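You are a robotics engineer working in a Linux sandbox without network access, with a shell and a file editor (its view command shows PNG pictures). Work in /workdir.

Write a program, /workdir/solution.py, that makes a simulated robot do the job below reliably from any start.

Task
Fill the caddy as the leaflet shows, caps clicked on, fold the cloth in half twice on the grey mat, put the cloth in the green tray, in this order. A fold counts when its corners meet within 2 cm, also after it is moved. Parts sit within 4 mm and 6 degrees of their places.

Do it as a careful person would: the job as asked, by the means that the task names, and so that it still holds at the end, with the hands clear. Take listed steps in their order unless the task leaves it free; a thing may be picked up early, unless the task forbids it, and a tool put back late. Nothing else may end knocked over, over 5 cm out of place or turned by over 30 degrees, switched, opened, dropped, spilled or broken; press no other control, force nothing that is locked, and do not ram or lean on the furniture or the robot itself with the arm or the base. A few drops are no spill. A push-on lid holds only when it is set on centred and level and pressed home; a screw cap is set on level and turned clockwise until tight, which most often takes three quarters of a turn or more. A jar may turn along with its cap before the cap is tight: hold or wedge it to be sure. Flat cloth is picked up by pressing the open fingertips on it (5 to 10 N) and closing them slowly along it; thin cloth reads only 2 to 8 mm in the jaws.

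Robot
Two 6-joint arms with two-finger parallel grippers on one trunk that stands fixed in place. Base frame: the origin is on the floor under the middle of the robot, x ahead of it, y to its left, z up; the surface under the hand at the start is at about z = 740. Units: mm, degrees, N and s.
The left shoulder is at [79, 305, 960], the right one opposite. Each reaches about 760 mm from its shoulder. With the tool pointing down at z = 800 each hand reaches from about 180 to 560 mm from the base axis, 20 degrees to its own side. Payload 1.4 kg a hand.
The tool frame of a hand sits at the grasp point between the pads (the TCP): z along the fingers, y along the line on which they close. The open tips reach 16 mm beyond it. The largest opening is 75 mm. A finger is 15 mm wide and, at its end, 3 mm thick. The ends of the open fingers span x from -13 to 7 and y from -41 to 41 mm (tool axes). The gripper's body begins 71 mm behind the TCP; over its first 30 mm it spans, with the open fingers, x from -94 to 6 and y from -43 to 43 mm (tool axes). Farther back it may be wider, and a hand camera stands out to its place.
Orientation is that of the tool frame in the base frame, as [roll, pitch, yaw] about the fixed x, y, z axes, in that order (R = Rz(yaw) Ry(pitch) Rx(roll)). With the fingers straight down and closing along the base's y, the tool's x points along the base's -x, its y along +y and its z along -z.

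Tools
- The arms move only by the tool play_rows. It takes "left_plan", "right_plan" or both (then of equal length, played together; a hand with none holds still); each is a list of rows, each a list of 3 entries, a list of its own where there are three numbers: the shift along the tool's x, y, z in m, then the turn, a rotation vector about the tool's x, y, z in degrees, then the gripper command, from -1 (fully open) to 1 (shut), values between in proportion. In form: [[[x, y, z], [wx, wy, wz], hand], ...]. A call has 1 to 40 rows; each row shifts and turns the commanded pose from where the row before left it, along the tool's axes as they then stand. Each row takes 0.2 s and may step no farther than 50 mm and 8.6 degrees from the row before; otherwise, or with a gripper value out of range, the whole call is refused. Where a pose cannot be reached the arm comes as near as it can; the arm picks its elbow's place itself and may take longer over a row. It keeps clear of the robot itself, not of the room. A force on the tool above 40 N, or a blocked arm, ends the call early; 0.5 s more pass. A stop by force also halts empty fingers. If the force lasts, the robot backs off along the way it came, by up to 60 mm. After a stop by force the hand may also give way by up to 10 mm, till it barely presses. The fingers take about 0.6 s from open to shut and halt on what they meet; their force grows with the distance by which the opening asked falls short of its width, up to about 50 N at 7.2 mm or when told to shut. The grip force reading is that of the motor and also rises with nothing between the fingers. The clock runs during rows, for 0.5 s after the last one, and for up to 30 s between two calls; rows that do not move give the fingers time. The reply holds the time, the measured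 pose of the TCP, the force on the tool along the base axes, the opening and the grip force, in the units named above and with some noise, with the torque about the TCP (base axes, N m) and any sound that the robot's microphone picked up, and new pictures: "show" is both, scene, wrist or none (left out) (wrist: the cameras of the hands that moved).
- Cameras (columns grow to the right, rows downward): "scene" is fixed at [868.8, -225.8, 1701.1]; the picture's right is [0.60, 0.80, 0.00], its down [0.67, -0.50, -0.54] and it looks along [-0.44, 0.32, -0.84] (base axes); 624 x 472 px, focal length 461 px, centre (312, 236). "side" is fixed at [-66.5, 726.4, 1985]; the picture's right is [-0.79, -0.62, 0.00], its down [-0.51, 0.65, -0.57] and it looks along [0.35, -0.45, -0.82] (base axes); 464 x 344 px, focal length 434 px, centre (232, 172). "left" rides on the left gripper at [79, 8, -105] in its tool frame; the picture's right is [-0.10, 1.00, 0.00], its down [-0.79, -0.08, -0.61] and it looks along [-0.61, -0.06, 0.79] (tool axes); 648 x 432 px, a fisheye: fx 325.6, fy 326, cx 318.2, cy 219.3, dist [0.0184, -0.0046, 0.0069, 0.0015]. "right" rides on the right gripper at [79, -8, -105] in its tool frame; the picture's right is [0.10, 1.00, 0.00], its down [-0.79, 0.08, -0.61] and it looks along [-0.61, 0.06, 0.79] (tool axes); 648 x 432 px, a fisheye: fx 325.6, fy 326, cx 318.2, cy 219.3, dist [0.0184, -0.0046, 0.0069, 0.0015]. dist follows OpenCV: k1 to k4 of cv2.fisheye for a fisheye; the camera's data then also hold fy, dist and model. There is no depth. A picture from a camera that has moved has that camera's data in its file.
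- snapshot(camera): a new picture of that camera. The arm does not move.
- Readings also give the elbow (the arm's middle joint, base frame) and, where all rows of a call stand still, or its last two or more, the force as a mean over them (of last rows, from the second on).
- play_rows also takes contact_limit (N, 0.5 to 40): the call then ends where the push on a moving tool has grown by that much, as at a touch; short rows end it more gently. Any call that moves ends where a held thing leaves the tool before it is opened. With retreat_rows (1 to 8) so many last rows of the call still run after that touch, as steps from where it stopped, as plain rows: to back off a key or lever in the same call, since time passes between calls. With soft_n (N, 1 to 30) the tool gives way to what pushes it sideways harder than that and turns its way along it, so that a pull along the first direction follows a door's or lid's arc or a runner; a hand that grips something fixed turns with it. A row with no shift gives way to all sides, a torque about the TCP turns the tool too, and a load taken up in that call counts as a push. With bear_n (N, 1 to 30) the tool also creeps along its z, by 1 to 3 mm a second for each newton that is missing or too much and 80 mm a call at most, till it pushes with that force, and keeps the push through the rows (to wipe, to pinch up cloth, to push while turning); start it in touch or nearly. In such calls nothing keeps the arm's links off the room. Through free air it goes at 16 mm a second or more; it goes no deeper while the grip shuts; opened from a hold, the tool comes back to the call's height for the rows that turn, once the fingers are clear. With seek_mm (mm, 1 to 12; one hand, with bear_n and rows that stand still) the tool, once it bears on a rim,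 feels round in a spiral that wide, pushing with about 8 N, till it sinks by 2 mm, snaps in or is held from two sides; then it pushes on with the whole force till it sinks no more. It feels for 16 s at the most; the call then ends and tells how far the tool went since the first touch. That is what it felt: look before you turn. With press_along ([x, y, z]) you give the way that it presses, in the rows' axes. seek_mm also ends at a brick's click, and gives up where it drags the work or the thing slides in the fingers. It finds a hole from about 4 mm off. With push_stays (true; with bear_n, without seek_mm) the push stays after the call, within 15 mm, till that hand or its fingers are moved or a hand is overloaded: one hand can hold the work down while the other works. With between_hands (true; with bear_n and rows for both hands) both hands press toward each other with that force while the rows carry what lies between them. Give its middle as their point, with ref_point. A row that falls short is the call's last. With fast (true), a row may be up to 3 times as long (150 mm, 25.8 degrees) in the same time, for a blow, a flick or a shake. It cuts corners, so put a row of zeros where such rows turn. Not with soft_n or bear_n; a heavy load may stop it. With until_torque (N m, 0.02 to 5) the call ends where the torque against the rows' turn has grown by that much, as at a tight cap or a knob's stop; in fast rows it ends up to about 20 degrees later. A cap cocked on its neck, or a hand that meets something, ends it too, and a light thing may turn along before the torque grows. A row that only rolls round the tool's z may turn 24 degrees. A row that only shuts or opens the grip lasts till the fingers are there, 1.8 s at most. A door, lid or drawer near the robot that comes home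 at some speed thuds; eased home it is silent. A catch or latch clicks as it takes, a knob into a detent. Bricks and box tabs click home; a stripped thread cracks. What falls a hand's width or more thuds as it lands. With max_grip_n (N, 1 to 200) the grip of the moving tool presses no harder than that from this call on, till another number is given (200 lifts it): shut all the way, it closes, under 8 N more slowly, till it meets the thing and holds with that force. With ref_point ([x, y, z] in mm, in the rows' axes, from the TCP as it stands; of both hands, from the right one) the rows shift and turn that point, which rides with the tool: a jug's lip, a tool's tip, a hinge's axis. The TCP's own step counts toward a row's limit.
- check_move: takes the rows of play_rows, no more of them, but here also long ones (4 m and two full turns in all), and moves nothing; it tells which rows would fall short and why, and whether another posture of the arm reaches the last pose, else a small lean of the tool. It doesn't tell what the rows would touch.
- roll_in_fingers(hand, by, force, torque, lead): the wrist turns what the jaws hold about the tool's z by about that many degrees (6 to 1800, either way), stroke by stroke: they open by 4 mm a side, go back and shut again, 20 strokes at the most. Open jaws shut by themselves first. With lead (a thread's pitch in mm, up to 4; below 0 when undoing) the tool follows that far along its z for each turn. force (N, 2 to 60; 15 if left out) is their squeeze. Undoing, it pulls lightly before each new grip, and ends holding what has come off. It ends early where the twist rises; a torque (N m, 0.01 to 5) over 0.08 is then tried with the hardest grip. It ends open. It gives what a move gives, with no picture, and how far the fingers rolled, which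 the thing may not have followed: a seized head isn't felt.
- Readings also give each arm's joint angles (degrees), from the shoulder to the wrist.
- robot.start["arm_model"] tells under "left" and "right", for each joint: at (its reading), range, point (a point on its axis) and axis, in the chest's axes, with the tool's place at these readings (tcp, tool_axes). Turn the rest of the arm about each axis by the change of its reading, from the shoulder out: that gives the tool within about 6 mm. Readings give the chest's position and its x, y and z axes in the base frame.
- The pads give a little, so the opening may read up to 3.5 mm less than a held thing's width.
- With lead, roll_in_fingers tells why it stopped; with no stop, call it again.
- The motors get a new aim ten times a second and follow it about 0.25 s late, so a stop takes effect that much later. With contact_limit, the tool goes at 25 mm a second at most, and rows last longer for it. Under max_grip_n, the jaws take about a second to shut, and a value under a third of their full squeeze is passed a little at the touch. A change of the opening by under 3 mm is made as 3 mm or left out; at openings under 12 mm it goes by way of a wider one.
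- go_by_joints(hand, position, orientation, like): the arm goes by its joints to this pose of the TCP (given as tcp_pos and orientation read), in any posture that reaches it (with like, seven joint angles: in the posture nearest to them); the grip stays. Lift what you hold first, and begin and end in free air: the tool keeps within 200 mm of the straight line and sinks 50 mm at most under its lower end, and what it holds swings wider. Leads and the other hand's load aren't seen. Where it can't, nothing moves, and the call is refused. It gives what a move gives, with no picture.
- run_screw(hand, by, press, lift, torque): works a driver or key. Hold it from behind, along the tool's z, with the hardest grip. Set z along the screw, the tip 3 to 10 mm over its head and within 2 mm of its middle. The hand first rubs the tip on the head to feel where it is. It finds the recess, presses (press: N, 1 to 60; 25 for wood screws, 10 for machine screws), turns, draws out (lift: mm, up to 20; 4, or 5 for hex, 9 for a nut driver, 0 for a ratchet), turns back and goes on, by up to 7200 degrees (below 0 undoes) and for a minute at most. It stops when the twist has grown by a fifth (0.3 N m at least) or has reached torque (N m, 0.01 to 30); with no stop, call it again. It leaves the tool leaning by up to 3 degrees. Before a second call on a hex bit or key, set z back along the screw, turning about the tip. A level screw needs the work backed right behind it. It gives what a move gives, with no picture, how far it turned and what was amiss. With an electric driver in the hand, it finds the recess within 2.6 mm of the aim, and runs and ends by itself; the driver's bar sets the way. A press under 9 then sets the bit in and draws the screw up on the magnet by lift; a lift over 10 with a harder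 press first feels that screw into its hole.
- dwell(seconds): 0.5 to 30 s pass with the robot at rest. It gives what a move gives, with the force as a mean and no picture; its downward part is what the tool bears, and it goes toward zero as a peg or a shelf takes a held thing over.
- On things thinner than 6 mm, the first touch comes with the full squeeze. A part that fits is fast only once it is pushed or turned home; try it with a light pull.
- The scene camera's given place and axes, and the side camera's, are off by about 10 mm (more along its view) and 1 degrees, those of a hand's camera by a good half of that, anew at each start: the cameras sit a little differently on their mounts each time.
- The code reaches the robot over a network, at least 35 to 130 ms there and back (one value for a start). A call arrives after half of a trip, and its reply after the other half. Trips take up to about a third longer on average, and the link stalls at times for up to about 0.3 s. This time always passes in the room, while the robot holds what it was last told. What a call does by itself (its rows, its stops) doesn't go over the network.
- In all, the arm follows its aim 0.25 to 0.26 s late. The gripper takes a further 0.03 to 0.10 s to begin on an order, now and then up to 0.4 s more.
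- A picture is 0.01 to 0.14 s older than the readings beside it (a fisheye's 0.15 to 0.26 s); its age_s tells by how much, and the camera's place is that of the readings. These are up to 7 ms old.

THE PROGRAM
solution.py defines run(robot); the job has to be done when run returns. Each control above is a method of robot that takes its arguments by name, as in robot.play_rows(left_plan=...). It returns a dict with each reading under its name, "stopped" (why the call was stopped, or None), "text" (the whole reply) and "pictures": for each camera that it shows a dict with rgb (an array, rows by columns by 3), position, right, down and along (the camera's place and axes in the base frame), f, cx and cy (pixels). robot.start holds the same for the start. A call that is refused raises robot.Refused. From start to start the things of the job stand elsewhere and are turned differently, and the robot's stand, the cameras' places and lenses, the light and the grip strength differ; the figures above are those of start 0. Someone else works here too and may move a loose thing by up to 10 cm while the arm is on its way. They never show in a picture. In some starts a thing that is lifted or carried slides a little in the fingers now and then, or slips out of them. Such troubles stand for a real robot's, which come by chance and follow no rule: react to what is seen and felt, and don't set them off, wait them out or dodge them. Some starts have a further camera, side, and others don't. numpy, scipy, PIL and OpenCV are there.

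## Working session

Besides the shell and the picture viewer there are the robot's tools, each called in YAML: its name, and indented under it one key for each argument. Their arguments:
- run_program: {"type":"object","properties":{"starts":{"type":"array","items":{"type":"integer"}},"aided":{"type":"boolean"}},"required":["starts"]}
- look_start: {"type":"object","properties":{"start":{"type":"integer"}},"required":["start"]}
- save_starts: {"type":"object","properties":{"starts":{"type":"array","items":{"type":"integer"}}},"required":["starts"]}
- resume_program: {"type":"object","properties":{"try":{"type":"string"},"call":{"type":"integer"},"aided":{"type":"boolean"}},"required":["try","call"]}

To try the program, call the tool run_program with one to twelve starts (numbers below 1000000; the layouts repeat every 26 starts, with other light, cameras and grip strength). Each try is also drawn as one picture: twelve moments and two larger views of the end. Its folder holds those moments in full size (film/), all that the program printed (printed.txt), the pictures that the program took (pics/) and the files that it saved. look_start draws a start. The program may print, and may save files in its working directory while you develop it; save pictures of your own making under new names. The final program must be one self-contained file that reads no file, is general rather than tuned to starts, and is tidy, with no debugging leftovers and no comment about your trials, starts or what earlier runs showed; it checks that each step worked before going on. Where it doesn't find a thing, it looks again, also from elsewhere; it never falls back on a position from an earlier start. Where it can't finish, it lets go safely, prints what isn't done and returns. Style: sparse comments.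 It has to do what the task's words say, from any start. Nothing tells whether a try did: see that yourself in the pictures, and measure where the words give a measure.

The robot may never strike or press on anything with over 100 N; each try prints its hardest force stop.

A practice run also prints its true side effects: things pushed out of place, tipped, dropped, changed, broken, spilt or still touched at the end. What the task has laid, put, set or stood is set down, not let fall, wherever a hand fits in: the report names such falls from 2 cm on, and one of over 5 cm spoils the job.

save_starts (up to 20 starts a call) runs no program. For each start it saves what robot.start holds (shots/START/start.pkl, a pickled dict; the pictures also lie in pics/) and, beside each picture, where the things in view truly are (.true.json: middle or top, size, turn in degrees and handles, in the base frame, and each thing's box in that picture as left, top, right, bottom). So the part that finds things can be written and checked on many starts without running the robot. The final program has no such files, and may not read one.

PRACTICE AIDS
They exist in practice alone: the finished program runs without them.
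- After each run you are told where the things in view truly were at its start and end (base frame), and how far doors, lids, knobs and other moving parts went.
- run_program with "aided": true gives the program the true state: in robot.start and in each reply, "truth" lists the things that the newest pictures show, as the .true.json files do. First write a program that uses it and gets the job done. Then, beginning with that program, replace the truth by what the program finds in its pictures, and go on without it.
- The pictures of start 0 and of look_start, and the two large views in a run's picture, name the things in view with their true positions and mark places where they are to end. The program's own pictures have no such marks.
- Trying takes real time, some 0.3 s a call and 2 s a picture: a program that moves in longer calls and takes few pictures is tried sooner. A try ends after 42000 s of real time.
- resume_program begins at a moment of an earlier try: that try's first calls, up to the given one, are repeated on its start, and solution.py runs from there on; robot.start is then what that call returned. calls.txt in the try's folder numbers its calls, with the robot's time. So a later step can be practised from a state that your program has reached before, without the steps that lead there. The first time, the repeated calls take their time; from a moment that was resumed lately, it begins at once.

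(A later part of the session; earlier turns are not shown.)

```bash
cd /workdir && cat src/j_hands.py
```

```text
SIGHT = unit([-.3, 0, .95])
SQUEEZE = {MARKER: 30, CAP: 30, BOTTLE: 20, ERASER: 25, CADDY: 40}
TIPPED = 12.
END_FOR_END = Pose(CAP_LENGTH * UP, rot(1, 180))
ON_TABLE, IN_CADDY = [6, 6, 1, .4, .4, 6], [1.5, 1.5, 1.5, 1.5, 1.5, 1]
GRIPPED, SLID = [1.5, .7, .6, .5, .8, .5], [4, .7, 2, 1, 5, 1]


class Hands(Planner):
    """Finds, takes and puts down rigid things."""

    def gaze(self, spot, distance=220., skip=(), along_=None, arms=None, near=None, unlike=()):
        """A picture of a spot: from above, or at a slant along a given direction; and not like earlier views."""
        draw = lambda low, high: self.chance.uniform(low, high, 4000)
        for farthest, arm in product((1.7, 2.4), arms or self.arms):
            R = aim(draw(-130, 130), draw(-40, 65), draw(-40, 40))
            rays, far = R @ SIGHT, draw(farthest / 2, farthest)
            eyes = spot - (distance * far)[:, None] * rays
            q = arm.joints(Pose(eyes - R @ arm.mount.p, R))
            angle = 5 * (1 + rays[:, 2]) if along_ is None else 8 * np.abs(np.abs(rays @ along_) - .75)
            cost = (norm((q - arm.q) * EFFORT) / 70 if near is None else norm((q - near) * EFFORT) / 15) + 2 * far + angle
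            cost += sum(8 * np.maximum(1 - norm(rays - unit(spot - view.pose.p)) / .7, 0) for view in unlike)
            good = np.nonzero((slack(q) > 5) & (rays[:, 2] < -.45) & (q[:, 1] > -30))[0]
            good = good[np.argsort(cost[good])][:250]
            if len(good):
                self.park(self.other(arm))
                good = good[gap(self.obstacles(arm) + self.other(arm).solids(), arm.balls(q[good], OPEN, arm.load())) > 22]
                sights = spot - rays[good, None] * np.arange(25., 300, 5)[:, None]
                cost[good] += 4 * (gap(self.scenery(skip), np.dstack([sights, np.zeros(sights.shape[:2])])) < 15)
            if len(good):
                self.travel(arm, q[good[cost[good].argmin()]])
                if not arm.held:
                    arm.grip = -1.
                return self.look(arm)
        raise Stuck('no camera can be brought to look there')

    def blockers(self, thing, view):
        held = view.arm.held
        return self.scenery([thing]) + ([solid.at(view.tool * view.arm.hold) for solid in held.shape.solids] if held else [])

    def alike(self, thing):
        return [solid for other in self.markers + self.caps if other is not thing and other.colour == thing.colour for solid in other.solids()]

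    def refit(self, thing, view, reaches=(14, 8, 4, 2), least=.5, hidden_counts=False):
        """Corrects the pose of a thing from a picture; tells whether it was seen there."""
        spread = IN_CADDY if thing.base else ON_TABLE
        pose, score = fit(thing.shape, thing.pose, [view], spread, reaches, self.blockers(thing, view), about=thing.middle())
        self.note('refit', thing, pose, score)  # dev
        if score > least:
            self.shift(thing, pose)
        return score > least or hidden_counts and score < 0

    def inspect(self, thing, unlike=()):
        return self.gaze(thing.middle(), 200., [thing], thing.pose.R[:, 2] if thing.shape is CAP else None, unlike=unlike)

    def find(self, thing):
        """Looks at a thing where it was last seen; failing that, ever wider around."""
        views, last = [], thing.pose and thing.middle()
        for _ in range(3 * bool(thing.pose)):
            views.append(self.inspect(thing, views))
            if self.refit(thing, views[-1], least=.6):
                return views[-1]
            self.locate(thing, views)
        sweeps = [(self.left, self.on_mat(0, 330), 8, 200), (self.left, self.on_mat(0, 100), 8, 200), (self.right, self.on_mat(0, -250), 8, 200)]
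        for sweep in [(view.arm, last, 5, 90) for view in views[:1]] + sweeps[::-1 if thing is self.tray else 1]:
            if self.locate(thing, self.tour(*sweep)) and self.refit(thing, view := self.inspect(thing)):
                return view
        raise Lost(f'the {thing.name} was not found')

    def facing(self, cap, view):
        """Above zero where the cap's pose starts at its open end, which looks dark."""
        eye = cap.pose.inv().carry(view.pose.p[None])[0]
        end = CAP_LENGTH * (eye[2] > CAP_LENGTH / 2)
        level = lambda points: sample(view.colour, view.pixels(cap.pose.carry(np.array(points, float)))).max(1) + .005
        centre = np.percentile(level(np.concatenate([circle(0, 0, end, radius, 8) for radius in (1.5, 3.5, 5.5)])), 15)
        ring, side = np.median(level(circle(0, 0, end, 8.8))), np.median(level([[*(10 * unit(eye[:2])), z] for z in range(8, 33, 6)]))
        log('   cap end %.2f ring %.2f side %.2f' % (centre, ring, side)); self.crop(view, cap.middle(), 'end')  # dev
        plain = np.clip(abs(unit(eye - end * UP)[2]) * 4 - 1, 0, 1)
        return plain * np.clip(np.log(centre / np.sqrt(ring * side) / .53), -.7, .7) * (1 if end else -1)

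    def face_cap(self, cap, view):
        views, vote = [view], self.facing(cap, view)
        while abs(vote) < .3 and len(views) < 3:
            views.append(self.inspect(cap, views))
            vote += self.facing(cap, views[-1]) if self.refit(cap, views[-1]) else 0
        if vote < 0:
            cap.pose = cap.pose * END_FOR_END

    def relax(self, arm):
        self.play({arm: np.linspace(arm.order, arm.q, 4)[1:]})
        arm.lead[:] = 0

    def take(self, thing, stance):
        arm, planned = stance.arm, thing.pose
        self.park(self.other(arm))
        arm.grip = jaw(stance.opening)
        self.travel(arm, arm.joints(stance.tool.shifted(stance.way)))
        view = self.look(arm)
        self.crop(view, thing.middle(), 'pre')  # dev
        if not self.refit(thing, view) or norm((thing.pose * planned.inv() * stance.tool).p - stance.tool.p) > 8:
            raise Stuck(f'the {thing.name} has moved')
        tool, way = thing.pose * planned.inv() * stance.tool, unit(stance.way)
        tool = Pose(tool.p, rot(2, bearing((tool.R @ stance.tool.R.T)[:, 0])) @ stance.tool.R)
        self.glide(arm, tool.shifted(22 * way))
        self.settle(arm, (tool * Pose(PAD)).p + 22 * way, PAD, 1.5)
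        self.glide(arm, tool, 8)
        self.settle(arm, (tool * Pose(PAD)).p, PAD, 1., 2)
        if norm((arm.tool() * Pose(PAD)).p - (tool * Pose(PAD)).p) > 6:
            self.relax(arm)
            self.glide(arm, arm.tool().shifted(stance.way), 12)
            raise Stuck(f'the fingers met something beside the {thing.name}')
        self.grip([arm], 0, 1, max_grip_n=SQUEEZE[thing.shape])
        arm.held, arm.hold, arm.grasp, thing.base = thing, stance.hold, stance.hold, None
        log('   gripped', arm.opening, 'of', stance.width, 'miss', (tool.inv() * arm.tool()).p)  # dev
        if not -5 < arm.opening - stance.width < 5:
            self.let_go(arm, stance.way, stance.opening)
            raise Stuck(f'the {thing.name} was missed')
        self.glide(arm, arm.tool().shifted(35 * UP), 10)

    def check_hold(self, arm, view):
        """Measures how the thing lies in the fingers, where it may have slid or turned."""
        thing = arm.held
        if arm.opening < 9:
            raise Slipped(thing.name)

        def measure(start, spread):
            hold, score = fit(thing.shape, start, [view], spread, (8, 5, 3, 2), held=True, about=PAD, alike=self.alike(thing))
            return hold, score, score - norm((hold * arm.grasp.inv() * Pose(PAD)).p - PAD) / 80 - norm(turn_of(hold.R @ arm.grasp.R.T)) / 100

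        hold, score, _ = measure(arm.grasp, GRIPPED)
        if 0 <= score < .65:
            length = arm.grasp.R[:, 0 if thing.shape is ERASER else 2]
            tries = [Pose(PAD, rot(1, swing)) * arm.grasp.shifted(slide * length - PAD) for swing in (0, -12, 12, -25, 25) for slide in (0, -7, 7, -14, 14)]
            slid, better, _ = max((measure(start, SLID) for start in tries), key=lambda found: found[2])
            log('   slid? %.2f -> %.2f' % (score, better))  # dev
            if better > max(score + .15, .6):
                arm.grasp, hold, score = slid, slid, better
        log('   hold %.2f' % score, (hold * arm.grasp.inv() * Pose(PAD)).p - PAD, turn_of(hold.R @ arm.grasp.R.T), arm.opening)  # dev
        if score > .4:
            arm.hold = hold

    def let_go(self, arm, way, opening):
        thing = arm.held
        self.grip([arm], opening, 3)
        thing.pose, arm.held = arm.tool() * arm.hold, None
        self.glide(arm, arm.tool().shifted(way), 12)

    def align(self, arm, base, target, within):
        """Brings the held thing to a pose that is given relative to a base, watching both; fails if the base has gone."""
        for _ in range(5):
            view = self.look(arm)
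            self.crop(view, (base.pose * target).p, 'put')  # dev
            self.check_hold(arm, view)
            if view.sees((base.pose * target).carry(np.array([[0, 0, -12.]])))[0] and not self.refit(base, view, (8, 4, 2), .35, True):
                return False
            now, goal = arm.tool() * arm.hold, base.pose * target
            miss, skew = goal.p - now.p, norm(turn_of(now.R.T @ goal.R))
            log('   miss', miss, 'skew %.1f' % skew)  # dev
            if skew > 7:
                return False
            if norm(miss[:2]) < 2 * within and abs(miss[2]) < 4 and skew < 2:
                self.settle(arm, goal.p, arm.hold.p, within)
                break
            if skew > 1.5 or norm(miss) > 15:
                self.glide(arm, goal.shifted(2 * UP) * arm.hold.inv(), 10)
            self.settle(arm, goal.p, arm.hold.p, within)
        return True

    def slant(self, arm, entry):
        """The side to which a round thing can best be tipped over its hole, so that one edge of it dips in."""
        sides = rot(2, np.arange(0, 360, 30))[..., 0]
        tools = Pose(entry.p, turn(TIPPED * np.cross(UP, sides)) @ entry.R) * arm.hold.inv()
        q = np.array([arm.joints(tools.shifted(shift)) for shift in (14 * UP - 4 * sides, 3 * sides - 10 * UP)])
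        room = gap(self.surroundings(arm, []), arm.balls(np.nan_to_num(q), arm.opening), 12.).min(0)
        return sides[np.argmax(np.minimum(room, 2 * slack(q).min(0)) - 12 * tools.R[:, 2, 2] + self.chance.uniform(0, 1, len(sides)))]

    def entry(self, arm, seat, goal):
        """The pose from which the held thing is felt into its seat, and the side on which it then touches the wall."""
        shape, side, R = arm.held.shape, 0 * UP, goal.R
        if shape in (MARKER, BOTTLE):
            side = self.slant(arm, goal.shifted(seat.depth * UP))
            R = turn(TIPPED * np.cross(UP, side)) @ R
        if shape is ERASER:
            side = -seat.frame().R[:, 1]
        pose = Pose(goal.p - 3.3 * side, R)
        return pose.shifted((seat.mouth() + 4.5 - shape.bottom(pose)) * UP), side

    def leaving(self, arm, seat):
        options = self.leaves(arm, arm.held, seat, Holds(stack([arm.hold]), [arm.opening + 1], [0]))
        log('   put cost %.0f' % options.cost.min(), self.desc(options.stance(0, options.cost.argmin())))  # dev
        return options.stance(0, options.cost.argmin()) if np.isfinite(options.cost.min()) else None

    def lower(self, arm, goal, beyond=1.):
        now = (arm.tool() * arm.hold).p
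        self.glide(arm, Pose([*now[:2], goal.p[2] - beyond], goal.R) * arm.hold.inv(), 5, False)
        log('   lowered', (arm.tool() * arm.hold).p - goal.p)  # dev

    def set_down(self, arm, seat):
        """Puts the held thing on the table."""
        thing = arm.held
        self.check_hold(arm, self.look(arm))
        raised = (Seat(None, list(seat.poses().shifted(height * UP)), 0, seat.costs) for height in (0, 4, 9, 15))
        stance = next(filter(None, (self.leaving(arm, seat) for seat in raised)), None)
        if not stance:
            raise Stuck(f'the {thing.name} cannot be put down as it is held')
        goal = stance.tool * arm.hold
        self.travel(arm, arm.joints(stance.tool.shifted(28 * UP)))
        self.settle(arm, goal.p + 24 * UP, arm.hold.p, 2, 2)
        self.lower(arm, goal, 2)
        self.relax(arm)
        self.let_go(arm, stance.way, stance.opening + 1)
        thing.pose = goal.shifted((TABLE - thing.shape.bottom(goal)) * UP)

    def enter(self, arm, seat, side, goal):
        """Feels the held thing into its seat; tells whether it went in."""
        shifts = [-8 * UP, 7 * side - 3 * UP, -5 * UP] if side.any() else [-14 * UP]
        across = np.cross(UP, side) if side.any() else arm.tool().R[:, 1]
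        for k, shift in enumerate(shifts + [6 * across - UP, -12 * across - UP, 6 * across - 2 * UP]):
            self.push(arm, shift, arm.hold.p)
            now = arm.tool() * arm.hold
            log('   dip', now.p - goal.p, '%.1f' % (seat.mouth() - arm.held.shape.bottom(now)))  # dev
            if k >= len(shifts) - 1 and arm.held.shape.bottom(now) < seat.mouth() - 5.5:
                break
        else:
            return False
        if side.any():
            self.glide(arm, Pose([*(now.p - 1.5 * side)[:2], max(now.p[2] - 4, goal.p[2])], goal.R) * arm.hold.inv(), 5, False)
        self.lower(arm, goal)
        return (arm.tool() * arm.hold).p[2] < goal.p[2] + 8

    def insert(self, arm, seat):
        """Brings the held thing into a seat in the caddy and lets go of it there."""
        thing, base, sure, stance, misses = arm.held, seat.base, False, None, 0
        for _ in range(6):
            stance = self.leaving(arm, seat) or sure and stance
            if not stance or misses > 1 + (thing.shape is not CAP):
                break
            goal = stance.tool * stance.hold
            entry, side = self.entry(arm, seat, goal)
            place, entry = base.pose.inv() * goal, base.pose.inv() * entry
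            hover = lambda: arm.joints((base.pose * entry).shifted(5 * UP) * arm.hold.inv())
            if not sure:
                view = self.gaze([*goal.p[:2], seat.mouth()], 170., [base], arms=[arm], near=hover())
                self.crop(view, base.middle(), 'base')  # dev
                self.check_hold(arm, view)
                if not self.refit(base, view):
                    self.find(self.caddy)
                    continue
            if slack(hover()) < 0:
                continue
            self.travel(arm, hover())
            sure = self.align(arm, base, entry, .8)
            if sure and self.enter(arm, seat, side, base.pose * place):
                self.crop(self.look(arm), goal.p, 'seated')  # dev
                thing.fast = thing.shape is not CAP or self.press(arm)
                self.relax(arm)
                self.let_go(arm, stance.way, stance.opening + 1)
                thing.pose, thing.base = base.pose * seat.places[0], base
                return
            misses += sure
            self.relax(arm)
            self.lift(arm, seat.mouth() + 10)
        raise Stuck(f'the {thing.name} does not go in')

    def lift(self, arm, level):
        """Lifts the held thing straight up till it clears a level."""
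        height = level - arm.held.shape.bottom(arm.tool() * arm.hold)
        if height > 1:
            self.nudge(arm, height * UP, arm.hold.p, int(height / 7) + 1)

    def put(self, arm, seat):
        (self.insert if seat.base else self.set_down)(arm, seat)

    def press(self, arm):
        """Presses the held cap home, ever harder; tells whether it snapped."""
        snaps = self.snaps
        with suppress(Halted):
            self.grip([arm], 0, 1, max_grip_n=200)
            for force in range(6, 34, 3):
                self.play({arm: np.linspace(arm.order, self.bearing_on(arm, -force * UP, arm.hold.p), 4)[1:]})
                log('   press', force, (arm.tool() * arm.hold).p, arm.force, self.snaps - snaps)  # dev
                if self.snaps > snaps:
                    break
        return self.snaps > snaps

    def push(self, arm, shift, point, rows=3):
        """Adds a shift to what the strong joints are told, whatever holds the tool back."""
        change = np.r_[np.linalg.solve(arm.levers(point)[:, :3], shift), 0, 0, 0]
        lead = np.where(np.abs(change) > .025, np.sign(change), arm.lead)
        start, arm.lead = arm.order + STICTION * (lead - arm.lead), lead
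        self.play({arm: start + np.outer(np.arange(1, rows + 1) / rows, change)})
```

```bash
cd /workdir && cat src/i_plan.py src/c_arm.py
```

```text
PAD = np.array([.75, 0, 9])
HOPELESS = 100.
SPINS = Pose(np.zeros(3), rot(2, np.arange(0, 360, 10)))
HALF_TURNS = Pose(np.zeros(3), rot(2, np.array([0, 180])))
CORNERS = np.array([[-5.5, 0, 16, 0], [7, 0, 16, 0], [-62, 0, -38, 0], [-88, 0, -49, 0], [79, 0, -105, 18]])


def stack(poses):
    return Pose([pose.p for pose in poses], [pose.R for pose in poses])


class Holds:
    """Poses of a thing in the tool's frame, with the width between the jaws and how poor each hold is."""

    def __init__(self, pose, width, cost):
        self.pose, self.width, self.cost = pose, np.array(width, float), np.array(cost, float)

    def __getitem__(self, index):
        return Holds(self.pose[index], self.width[index], self.cost[index])

    def across(self):
        return np.abs(self.pose.R[..., 1, 2]) < .5


def holds_on(shape, stations, ends=(), rolls=(0,)):
    """Holds across a thing at stations (x, y, z, width, cost), and by its two ends."""
    rows = [(*station, depth, roll, swing) for station in stations for depth in (7, 10, 13) for roll in rolls for swing in range(0, 360, 6)]
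    rows += [(*station, depth, 90, swing) for station in ends for depth in (9, 13) for swing in (0, 3, 7)]
    rows = np.array(rows, float)
    width, cost, depth, roll, swing = rows[:, 3:].T
    R = rot(1, swing) @ rot(0, roll)
    pose = Pose(PAD + np.outer(depth - PAD[2], UP) - (R @ rows[:, :3, None])[..., 0], R)
    body = hand_balls('left', OPEN)
    free = gap(shape.solids, carry_balls(pose.inv(), body[body[:, 3] > 0])) > 8
    return Holds(pose, width, cost + np.interp(depth, [7, 10, 13], [0, 1, 5]))[free]


HOLDS = {MARKER: holds_on(MARKER, [(0, 0, 46, 18, 1), (0, 0, 60, 18, 0), (0, 0, 96, 17.3, 2), (0, 0, 105, 14, 4)]),
         CAP: holds_on(CAP, [(0, 0, 11, 20, 2), (0, 0, 20, 20, 0), (0, 0, 29, 20, .5)], [(0, 0, 20, 39.5, 1)]),
         BOTTLE: holds_on(BOTTLE, [(0, 0, 48, 36.5, 0), (0, 0, 66, 36.5, 0), (0, 0, 95, 22, 5)]),
         ERASER: holds_on(ERASER, [(x, 0, 22, 44.5, abs(x) / 20) for x in (-45, -30, -15, 0, 15, 30, 45)]),
         CADDY: holds_on(CADDY, [(x, 30, 36, 40, abs(x) / 20) for x in (-44, 0, 44)], rolls=(0, 180))}
RESTS = {MARKER: [lying(-64, 0, 9, 0)], CAP: [lying(-20, 0, 10, 0)] * 2 + [Pose()], BOTTLE: [Pose()], ERASER: [Pose()]}
SKEWS = {CAP: [(yaw, 0) for yaw in (-15, 15, -28, 28)], MARKER: [(-12, 0), (12, 0)], BOTTLE: [], CADDY: [(0, -10), (0, 10), (0, -18), (0, 18)],
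         ERASER: [(yaw, lean) for yaw in (0, -15, 15) for lean in (0, -10, 10, -18, 18)][1:]}


class Seat:
    """Where a thing belongs: poses relative to a base, how poor each is, and how deep the thing is sunk."""

    def __init__(self, base, places, depth, costs=0.):
        self.base, self.places, self.depth, self.costs = base, stack(places), depth, costs

    def frame(self):
        return self.base.pose if self.base else Pose()

    def poses(self):
        return self.frame() * self.places

    def mouth(self):
        return self.poses().p[0, 2] + self.depth


class Stance:
    """Where a hand takes or leaves a thing, and the way by which the empty hand comes or goes."""

    def __init__(self, arm, holds, opening, tool, way):
        self.arm, self.hold, self.width, self.opening, self.tool, self.way = arm, holds.pose, float(holds.width), opening, tool, way


class Options:
    """The costs of an arm having a thing at each of some poses, for each of some holds.

    A skew (yaw, lean) sets the jaws at a slant; they straighten the thing as they close."""

    def __init__(self, arm, shape, poses, holds, solids, spare, lift, skew=(0, 0)):
        self.arm, self.holds, self.spare = arm, holds, spare + .5 * np.hypot(*skew)
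        twins = {ERASER: HALF_TURNS, CADDY: HALF_TURNS[:1]}.get(shape, SPINS)
        pads = (poses[:, None] * twins[None] * (holds.pose.inv() * Pose(PAD))[:, None, None])[...]
        slant = rot(2, skew[0]) @ turn(skew[1] * poses.R[:, :, 0])
        self.tools = Pose(pads.p - .2 * abs(skew[1]) * UP, slant[:, None] @ pads.R) * Pose(-PAD)
        low = carry_balls(self.tools, CORNERS)
        index = np.nonzero((self.tools.R[..., 2, 2] < .1) & ((low[..., 2] - low[..., 3]).min(-1) > TABLE - 2))
        cost, tools = np.full(self.tools.R.shape[:3], np.inf), self.tools[index]
        balls = carry_balls(poses, shape.balls)
        above = (balls[..., 2] + balls[..., 3]).max(-1)[index[1]] - tools.p[:, 2]
        rise = UP - tools.R[..., 1] * tools.R[:, 2:, 1]
        ways = np.where(above[:, None] < 25, (above[:, None] + 42) * unit(rise), (50 + 35 * tools.R[:, 2:, 2] ** 2) * -tools.R[..., 2])
        reach = np.min([slack(arm.joints(tools.shifted(shift))) for shift in (0, lift * UP, ways)], 0)
        clear = np.where(reach > 1.5, 14., -1)
        for shift in (0 * ways, ways / 2, 0 * ways + lift * UP, ways, ways / 4, 0 * ways + lift / 2 * UP):
            for width in np.unique(holds.width):
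                left = np.nonzero((clear > 1.5) & (holds.width[index[0]] == width))[0]
                balls = arm.balls(np.nan_to_num(arm.joints(tools[left].shifted(shift[left]))), width + self.spare)
                balls[..., 3] += 4 * (balls[..., 3] > 0)
                clear[left] = np.minimum(clear[left], gap(solids, balls, 14.))
        if any(skew):
            clear[gap(solids[2:], carry_balls(tools * holds.pose[index[0]], shape.balls), 1.) < -2] = -1
        cost[index] = np.where(clear > 1.5, 30 / np.maximum(clear, 1) + 40 / (np.clip(reach, 0, 25) + 2), np.inf)
        self.ways = np.zeros(cost.shape + (3,))
        self.ways[index] = ways
        self.cost, self.spin = cost.min(2) + .5 * np.hypot(*skew), cost.argmin(2)

    def stance(self, hold, pose):
        index = hold, pose, self.spin[hold, pose]
        return Stance(self.arm, self.holds[hold], self.holds.width[hold] + self.spare, self.tools[index], self.ways[index])


class Planner(Survey):
    """Chooses how to take hold of things and where to put them down."""

    def surroundings(self, arm, skip):
        """What a hand must keep off at close quarters; the fingertips may graze the table."""
        return [box(-2000, 2000, -2000, 2000, 0, TABLE - 4), box(-MAT_HALF, MAT_HALF, -MAT_HALF, MAT_HALF, -50, -4).at(self.mat)
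                ] + self.obstacles(arm, skip)[1:]

    def options(self, arm, thing, poses, holds, spare=13, lift=35, skew=(0, 0)):
        return Options(arm, thing.shape, poses, holds, self.surroundings(arm, [thing]), spare, lift, skew)

    def takes(self, thing):
        """Ways to take a thing where it is; slanted ones only where square ones are poor."""
        holds, poses = HOLDS[thing.shape], stack([thing.pose])
        found = [self.options(arm, thing, poses, holds) for arm in self.arms]
        if min((options.cost[:, 0] + holds.cost).min() for options in found) > 15:
            found += [self.options(arm, thing, poses, holds, skew=skew) for arm in self.arms for skew in SKEWS[thing.shape]]
        return [options for options in found if np.isfinite(options.cost).any()]

    def leaves(self, arm, thing, seat, holds):
        options = self.options(arm, thing, seat.poses(), holds, 5, max(seat.depth + 10, 30))
        options.cost = np.where(holds.across()[:, None] | (seat.base is None), options.cost + seat.costs, np.inf)
        return options

    def clearings(self, thing, seat):
        """Places on the bare table to put a thing down, with the cost of bringing it to its seat from there."""
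        draw = lambda low, high: self.chance.uniform(low, high, 1500)
        rests = RESTS[thing.shape]
        kinds = np.arange(1500) % len(rests)
        poses = self.mat * Pose(np.c_[draw(-190, 120), draw(MAT_HALF + 25, 490), draw(-2, -2)], rot(2, draw(0, 360))) * stack(rests)[kinds]
        balls = carry_balls(poses, thing.shape.balls)
        edge = carry_balls(self.mat.inv() * poses, thing.shape.balls)
        room = gap(self.fixtures[1:] + self.scenery([thing]), balls, 40.)
        room[((edge[..., 1] - edge[..., 3]).min(1) < MAT_HALF + 8) | (edge[..., 0].min(1) < -200)] = 0
        best = np.concatenate([np.argsort(-room * (kinds == k), kind='stable')[:36 // len(rests)] for k in range(len(rests))])
        poses, onward, holds = poses[best], np.full(36, np.inf), HOLDS[thing.shape]
        for arm in self.arms:
            cost = self.leaves(arm, thing, seat, holds).cost.min(1) + holds.cost + 6 * (arm is self.right)
            few = self.some(cost)
            onward = np.r_[[onward], self.options(arm, thing, poses, holds[few]).cost + cost[few, None]].min(0)
        return Seat(None, list(poses), 0, np.where(room[best] > 10, onward, np.inf))

    def some(self, cost, count=50):
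        return np.argsort(cost + self.chance.uniform(0, 5, len(cost)))[:min(np.isfinite(cost).sum(), count)]

    def choose(self, thing, takes, seat):
        """The cost and stance of the best take from which the thing can go straight to the seat."""
        best, holds = (np.inf, None), HOLDS[thing.shape]
        for arm in self.arms:
            mine = [options for options in takes if options.arm is arm]
            if mine:
                first = np.array([options.cost[:, 0] for options in mine]) + holds.cost + 6 * (arm is self.right)
                first += self.chance.uniform(0, 3 * thing.failures, first.shape)
                few = self.some(first.min(0), 50 if len(seat.places.p) > 30 else 400)
                cost = first.min(0)[few] + self.leaves(arm, thing, seat, holds[few]).cost.min(1)
                if cost.min() < best[0]:
                    hold = few[cost.argmin()]
                    best = cost.min(), mine[first[:, hold].argmin()].stance(hold, 0)
        return best

    def plan(self, thing, seat):
        """How to take a thing, and where to bring it: to its seat, or to where it can be taken better."""
        takes = self.takes(thing)
        cost, stance = self.choose(thing, takes, seat)
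        if cost > 32 and takes and thing.shape in RESTS:
            clearing = self.clearings(thing, seat)
            detour = self.choose(thing, takes, clearing)
            if detour[0] < cost:
                (cost, stance), seat = detour, clearing
        self.plan_cost = cost  # dev
        if stance is None:
            raise Stuck(f'no hand can bring the {thing.name} to its place')
        return stance, seat

    def seat(self, thing):
        if thing.shape is MARKER:
            return Seat(self.caddy, [Pose(HOLES[thing.colour] - HOLE_DEPTH * UP)], HOLE_DEPTH)
        if thing.shape is CAP:
            return Seat(self.markers[INKS.index(thing.colour)], [Pose(CAP_SEAT * UP)], MARKER_LENGTH - CAP_SEAT)
        if thing.shape is BOTTLE:
            return Seat(self.caddy, [Pose(RING)], DECK - FLOOR)
        leans, heights = np.array([(lean, height) for lean in (0, 6, 11, 16, 22) for height in (0, 4, 8)]).T
        return Seat(self.caddy, [Pose(POCKET + (height + 22 * np.sin(np.radians(lean))) * UP, rot(0, lean))
                                 for lean, height in zip(leans, heights)], DECK - FLOOR, leans / 6 + heights / 4)
FLEX = np.array([0., .035, .065, .13, .35, 0.])
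BACKLASH = .11
STICTION = np.array([.24, .25, .2, .15, .15, .15])
STIFFNESS = np.radians([80e3, 80e3, 80e3, 10e3, 10e3, 10e3])
LINK_MASS = [0., 1.47, .98, .47, .4, .8]
OPEN = 75.


class Stuck(Exception):
    """A step that did not work."""


class Lost(Stuck):
    """A thing that is nowhere to be seen."""


class Halted(Stuck):
    """A move that ended early."""


class Slipped(Halted):
    """A thing that has left the fingers."""


def joint_axes(frames):
    return [frame[..., k] for frame, k in zip(frames, (2, 1, 1, 1, 2, 0))]


def droop(side, q):
    """Degrees by which the links hang off their motors under their own weight."""
    origins, frames, _, _ = chain(side, q)
    centres = [origins[0], (origins[1] + origins[2]) / 2, (origins[2] + origins[3]) / 2 + 20 * frames[2][..., 2],
               (origins[3] + origins[4]) / 2, origins[4] + 20 * frames[4][..., 0], origins[4] + frames[5] @ [80., 0., -10.]]
    torque = np.stack([sum(np.sum(np.cross(centres[k] - origins[j], -.00981 * LINK_MASS[k] * UP) * axis, -1)
                           for k in range(j, 6)) for j, axis in enumerate(joint_axes(frames))], -1)
    return FLEX * torque + BACKLASH * np.tanh(torque / .05)


class Arm:
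    """One arm. Its joint angles are those of the motors; its poses are true ones, as far as it is calibrated."""

    def __init__(self, side, reply):
        self.side = side
        self.offsets = np.zeros(6)
        self.mount = Pose(*MOUNT[side])
        self.base = Pose()
        self.lens = Lens(reply['pictures'][side])
        self.lead = np.zeros(6)
        self.grip = -1.
        self.held = self.hold = self.grasp = None
        self.read(reply)
        self.order = self.q.copy()

    def read(self, reply):
        self.q = inverse(self.side, *pose_of(reply, self.side))
        if not np.all(np.abs(self.q - joints_of(reply, self.side)) < 3):
            self.q = joints_of(reply, self.side)
        self.q[0] -= BACKLASH * self.lead[0]
        self.opening = reply[self.side + '_grip_width']
        self.force = np.array(reply.get(self.side + '_mean force', reply[self.side + '_ft_force']), float)

    def tool(self, q=None):
        q = self.q if q is None else q
        return self.base * Pose(*forward(self.side, q + self.offsets + droop(self.side, q)))

    def joints(self, tool):
        local = (self.base.inv() * tool)[...]
        q = inverse(self.side, local.p, local.R) - self.offsets
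        return q - droop(self.side, q - droop(self.side, q))

    def balls(self, q, opening, load=None):
        """Balls that cover the arm from the elbow on, and what it holds."""
        origins, frames, _, _ = chain(self.side, q + self.offsets)
        fore = [origins[2] + frames[2] @ [x, 0., z] for x, z in ((0, 0), (60, 55), (120, 60), (180, 60), (245, 60))]
        centres = self.base.carry(np.stack(fore + [origins[4], origins[4] + 35 * frames[4][..., 2]], -2))
        radii = np.broadcast_to(np.array([48., 38, 36, 36, 44, 44, 40])[:, None], centres.shape[:-1] + (1,))
        hand = hand_balls(self.side, opening)
        hand = hand if load is None else np.r_[hand, load]
        return np.concatenate([carry_balls(self.tool(q), hand), np.concatenate([centres, radii], -1)], -2)

    def load(self):
        return carry_balls(self.hold, self.held.shape.balls) if self.held else None

    def solids(self):
        """The arm as an obstacle for the other one."""
        balls, half = self.balls(self.q, self.opening)[-8:], self.opening / 2
        balls = np.r_[balls, [[*(balls[1, :3] + SHOULDER[self.side]) / 2, 70]]]
        hand = [box(-97, 9, -47, 47, -103, -69), box(0, 97, -26, 26, -123, -87)]
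        hand += [box(x, 7, -half - thick, half + thick, z - 18, z) for x, thick, z in ((-24, 5, 16), (-43, 12, -2), (-62, 19, -20), (-88, 27, -38), (-88, 27, -52))]
        return [Solid(Pose(centre), [0, 0, 0], pad=r) for *centre, r in balls] + [solid.at(self.tool()) for solid in hand]

    def levers(self, point, q=None):
        """Millimetres that a point of the tool moves for a degree of each joint."""
        q = self.q if q is None else q
        return ((self.tool(q + .01 * np.eye(6)) * Pose(point)).p - (self.tool(q) * Pose(point)).p).T / .01

    def line(self, goal, step=25., start=None):
        start = start or self.tool()
        n = int(max(norm(goal.p - start.p) / step, norm(turn_of(start.R.T @ goal.R)) / 5)) + 1
        return self.joints(start.toward(goal, np.arange(1, n + 1) / n))

    def sweep(self, vias, step=30.):
        """A path through joint space, in steps that rows can take."""
        path, start = [], self.q
        for via in vias:
            poses = self.tool(np.linspace(start, via, 25))
            shift = norm(np.diff(poses.p, axis=0)).max()
            swing = norm(turn_of(np.swapaxes(poses.R[:-1], 1, 2) @ poses.R[1:])).max()
            ticks = np.linspace(0, 1, int(24 * max(shift / step, swing / 6)) + 2)
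            path += list(start + np.outer(np.r_[ticks[1] / 2, ticks[1:-1], 1 - ticks[1] / 3, 1], via - start))
            start = via

    def orders(self, path):
        """Motor orders for a path: each joint is led by as much as friction keeps it back."""
        orders, last = [], self.q
        for q in path:
            moved = np.abs(q - last) > .02
            self.lead = np.where(moved, np.sign(q - last), self.lead)
            last = np.where(moved, q, last)
            orders.append(last + STICTION * self.lead)
        return np.array(orders)

    def steps(self, orders):
        poses = Pose(*forward(self.side, np.r_[[self.order], orders]))
        steps = poses[:-1].inv() * poses[1:]
        return steps.p, turn_of(steps.R)

    def rows(self, orders, grips):
        return [[(p / 1000).tolist(), w.tolist(), float(g)] for p, w, g in zip(*self.steps(orders), grips)]
```

```bash
cd /workdir && cat src/g_motion.py src/n_run.py
```

```text
PARK = {'left': np.array([10., -28., 98., 85., 0., 0.]), 'right': np.array([-25., -28., 98., 85., 0., 0.])}
EFFORT = np.array([1.5, 1.5, 1., .7, .7, .4])
ROBOT = [box(-100, 170, -430, 430, 785, 860), rod(860, 1800, 50)] + [rod(-100, 40, 62).at(Pose(p)) for p in SHOULDER.values()]


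def jaw(width):
    return float(np.clip(1 - 2 * width / OPEN, -1, 1))


def resample(values, times):
    return np.stack([np.interp(times, np.arange(len(values)), column) for column in np.transpose(values)], -1)


class Motion:
    """Moves the arms among the obstacles."""

    def __init__(self, robot):
        self.robot = robot
        self.left, self.right = self.arms = [Arm(side, robot.start) for side in ('left', 'right')]
        self.fixtures, self.things = [], []
        self.chance = np.random.default_rng(1)
        self.snaps = 0

    def other(self, arm):
        return self.right if arm is self.left else self.left

    def scenery(self, skip=()):
        return [solid for thing in self.things if thing not in skip and all(thing is not arm.held for arm in self.arms)
                for solid in thing.solids()]

    def obstacles(self, arm, skip=()):
        return self.fixtures + [solid.at(arm.base) for solid in ROBOT] + self.scenery(skip)

    def play(self, orders, grips=None, **options):
        """Sends each arm its motor orders, cut into rows that the robot accepts."""
        if not all(np.isfinite(o).all() for o in orders.values()):
            raise Stuck('a pose is out of reach')
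        sizes = [np.maximum(norm(shift) / 42, norm(swing) / 7.5) for shift, swing in (arm.steps(o) for arm, o in orders.items())]
        times = np.concatenate([k + np.arange(1, n + 1) / n for k, n in enumerate(np.max(sizes, 0).astype(int) + 1)])
        rows = {arm: resample(np.c_[np.r_[[arm.order], o], np.r_[arm.grip, [arm.grip] * len(o) if grips is None else grips]], times)
                for arm, o in orders.items()}
        for part in np.array_split(np.arange(len(times)), (len(times) + 39) // 40):
            plans = {arm.side + '_plan': arm.rows(r[part, :6], r[part, 6]) for arm, r in rows.items()}
            try:
                reply = self.robot.play_rows(**plans, **options)
            except self.robot.Refused as refusal:
                raise Stuck(str(refusal))
            self.snaps += any(line.startswith('heard') and ('snap' in line or 'click' in line) for line in reply['text'].splitlines())
            for arm, r in rows.items():
                arm.order, arm.grip = r[part[-1], :6], r[part[-1], 6]
                arm.read(reply)
            if reply['stopped'] or 'fell short' in reply['text'] or 'out of reach' in reply['text']:
                for arm in rows:
                    arm.order = arm.q.copy()
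                raise (Slipped if 'held thing' in reply['text'] else Halted)(reply['stopped'] or 'a pose was out of reach')
        return reply

    def follow(self, paths, free=True):
        """Takes the arms along paths of joint angles; in free air, what they miss corrects the next orders."""
        self.play({arm: arm.orders(path) for arm, path in paths.items()})
        for arm, path in paths.items():
            if free:
                arm.order = arm.order + .4 * np.clip(arm.q - path[-1], -1.5, 1.5)

    def glide(self, arm, goal, step=20., free=True):
        path = arm.line(goal, step)
        if slack(path).min() < -1:
            raise Stuck('a straight move is out of reach')
        self.follow({arm: path}, free)

    def nudge(self, arm, shift, point=(0., 0., 0.), rows=1, free=True):
        """Shifts a point of the tool a little, by the three strong joints, which move more finely than the wrist."""
        change = np.linalg.solve(arm.levers(point)[:, :3], shift)
        moved = np.r_[np.abs(change) > .025, [False] * 3]
        path = arm.q + np.outer(np.arange(1, rows + 1) / rows, np.r_[change, 0, 0, 0] * moved)
        self.play({arm: np.where(moved, arm.orders(path), arm.order)})
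        if free:
            arm.order = arm.order + .5 * moved * np.clip(arm.q - path[-1], -1, 1)

    def settle(self, arm, target, point=(0., 0., 0.), within=.7, tries=4):
        for _ in range(tries):
            miss = target - (arm.tool() * Pose(point)).p
            if norm(miss * [1, 1, .5]) < within:
                break
            self.nudge(arm, miss, point, int(norm(miss) / 10) + 1)

    def grip(self, arms, width, rows=3, **options):
        return self.play({arm: [arm.order] * rows for arm in arms}, [jaw(width)] * rows, **options)

    def bearing_on(self, arm, force, point):
        """Motor orders with which a point of the tool pushes with a force on what it touches."""
        give = np.degrees(force @ arm.levers(point)) / STIFFNESS
        arm.lead = np.sign(give)
        return arm.q + give + STICTION * np.tanh(give / .3)

    def look(self, arm):
        reply = self.play({arm: [arm.order]}, show='wrist')
        return View(arm, reply['pictures'][arm.side]['rgb'])

    def route(self, arm, goal, margin=25.):
        """Joint angles to pass on a free way to the goal."""
        solids, load = self.obstacles(arm) + self.other(arm).solids(), arm.load()
        ends = np.array([arm.q, goal])
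        tools = arm.tool(ends)
        near = gap(solids, arm.balls(ends, arm.opening, load), margin)
        if near[1] < -8:
            raise Stuck('something is in the way of the arm')

        def clear(q):
            way = norm(arm.tool(q).p[:, None] - tools.p)
            need = np.minimum((near + .2 * way).min(1), margin) - 2
            return (gap(solids, arm.balls(q, arm.opening, load), margin) >= need) & (slack(q) >= min(0, slack(ends).min()))

        nodes = [ends - [0, lift, 0, 0, 0, 0] for lift in (5, 10, 17, 25, 35)]
        nodes += [arm.joints(tools.shifted(way * d)) for d in (30, 70, 130) for way in (UP, -tools.R[..., 2], UP - tools.R[..., 2])]
        nodes += [np.c_[ends[:, 0], [PARK[arm.side][1:]] * 2]]
        nodes += [ends - [0, 12, 0, 0, 0, 0] + self.chance.normal(0, 12, (2, 6)) / EFFORT for _ in range(20)]
        nodes = np.concatenate(nodes)
        nodes = nodes[slack(nodes) > 0]
        nodes = np.r_[ends, nodes[clear(nodes)]]
        cost, passed = norm((nodes[:, None] - nodes) * EFFORT) + 4, set()
        while True:
            length, before = sparse.csgraph.dijkstra(cost, False, 1, True)
            if np.isinf(length[0]):
                raise Stuck('there is no free way for the arm')
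            way = [0]
            while way[-1] != 1:
                way.append(before[way[-1]])
            for a, b in zip(way, way[1:]):
                if (a, b) not in passed and not clear(np.linspace(nodes[a], nodes[b], int(cost[a, b] / 1.5) + 2)).all():
                    cost[a, b] = cost[b, a] = 0
                    break
                passed.add((a, b))
            else:
                return nodes[way[1:]]

    def travel(self, arm, goal):
        if np.abs(goal - arm.q).max() > 1:
            self.follow({arm: arm.sweep(self.route(arm, goal))})

    def park(self, arm):
        self.travel(arm, PARK[arm.side])
class Job(Folder):
    def survey(self):
        self.calibrate()
        self.furnish()

    def clear_off(self):
        for arm in self.arms:
            with suppress(Stuck):
                self.park(arm)
        self.park(self.left)

    def give_up(self):
        """Sets down whatever the hands hold, and takes them away."""
        self.rescue()
        arms = [arm for arm in self.arms if not arm.held and HELD < arm.opening < 9]
        with suppress(Stuck):
            if arms:
                self.carry({arm: [arm.tool().shifted((MAT + 35 - self.tip(arm)[2]) * UP)] for arm in arms})
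        for arm in arms:
            with suppress(Stuck):
                self.grip([arm], 40, 4)
                self.rise(arm)
        with suppress(Stuck):
            self.clear_off()


def run(robot):
    job = Job(robot)
    steps = {'finding the things': job.survey, 'filling the caddy': job.fill, 'the first fold': job.fold_once,
             'the second fold': job.fold_again, 'putting the cloth into the tray': job.stow}
    for k, step in enumerate(steps.values()):
        try:
            step()
            job.clear_off()
        except Stuck as trouble:
            job.give_up()
            print(f'Stopped, as {trouble}. Not done: ' + ', '.join(list(steps)[k:]))
            return
    print('Done')
```

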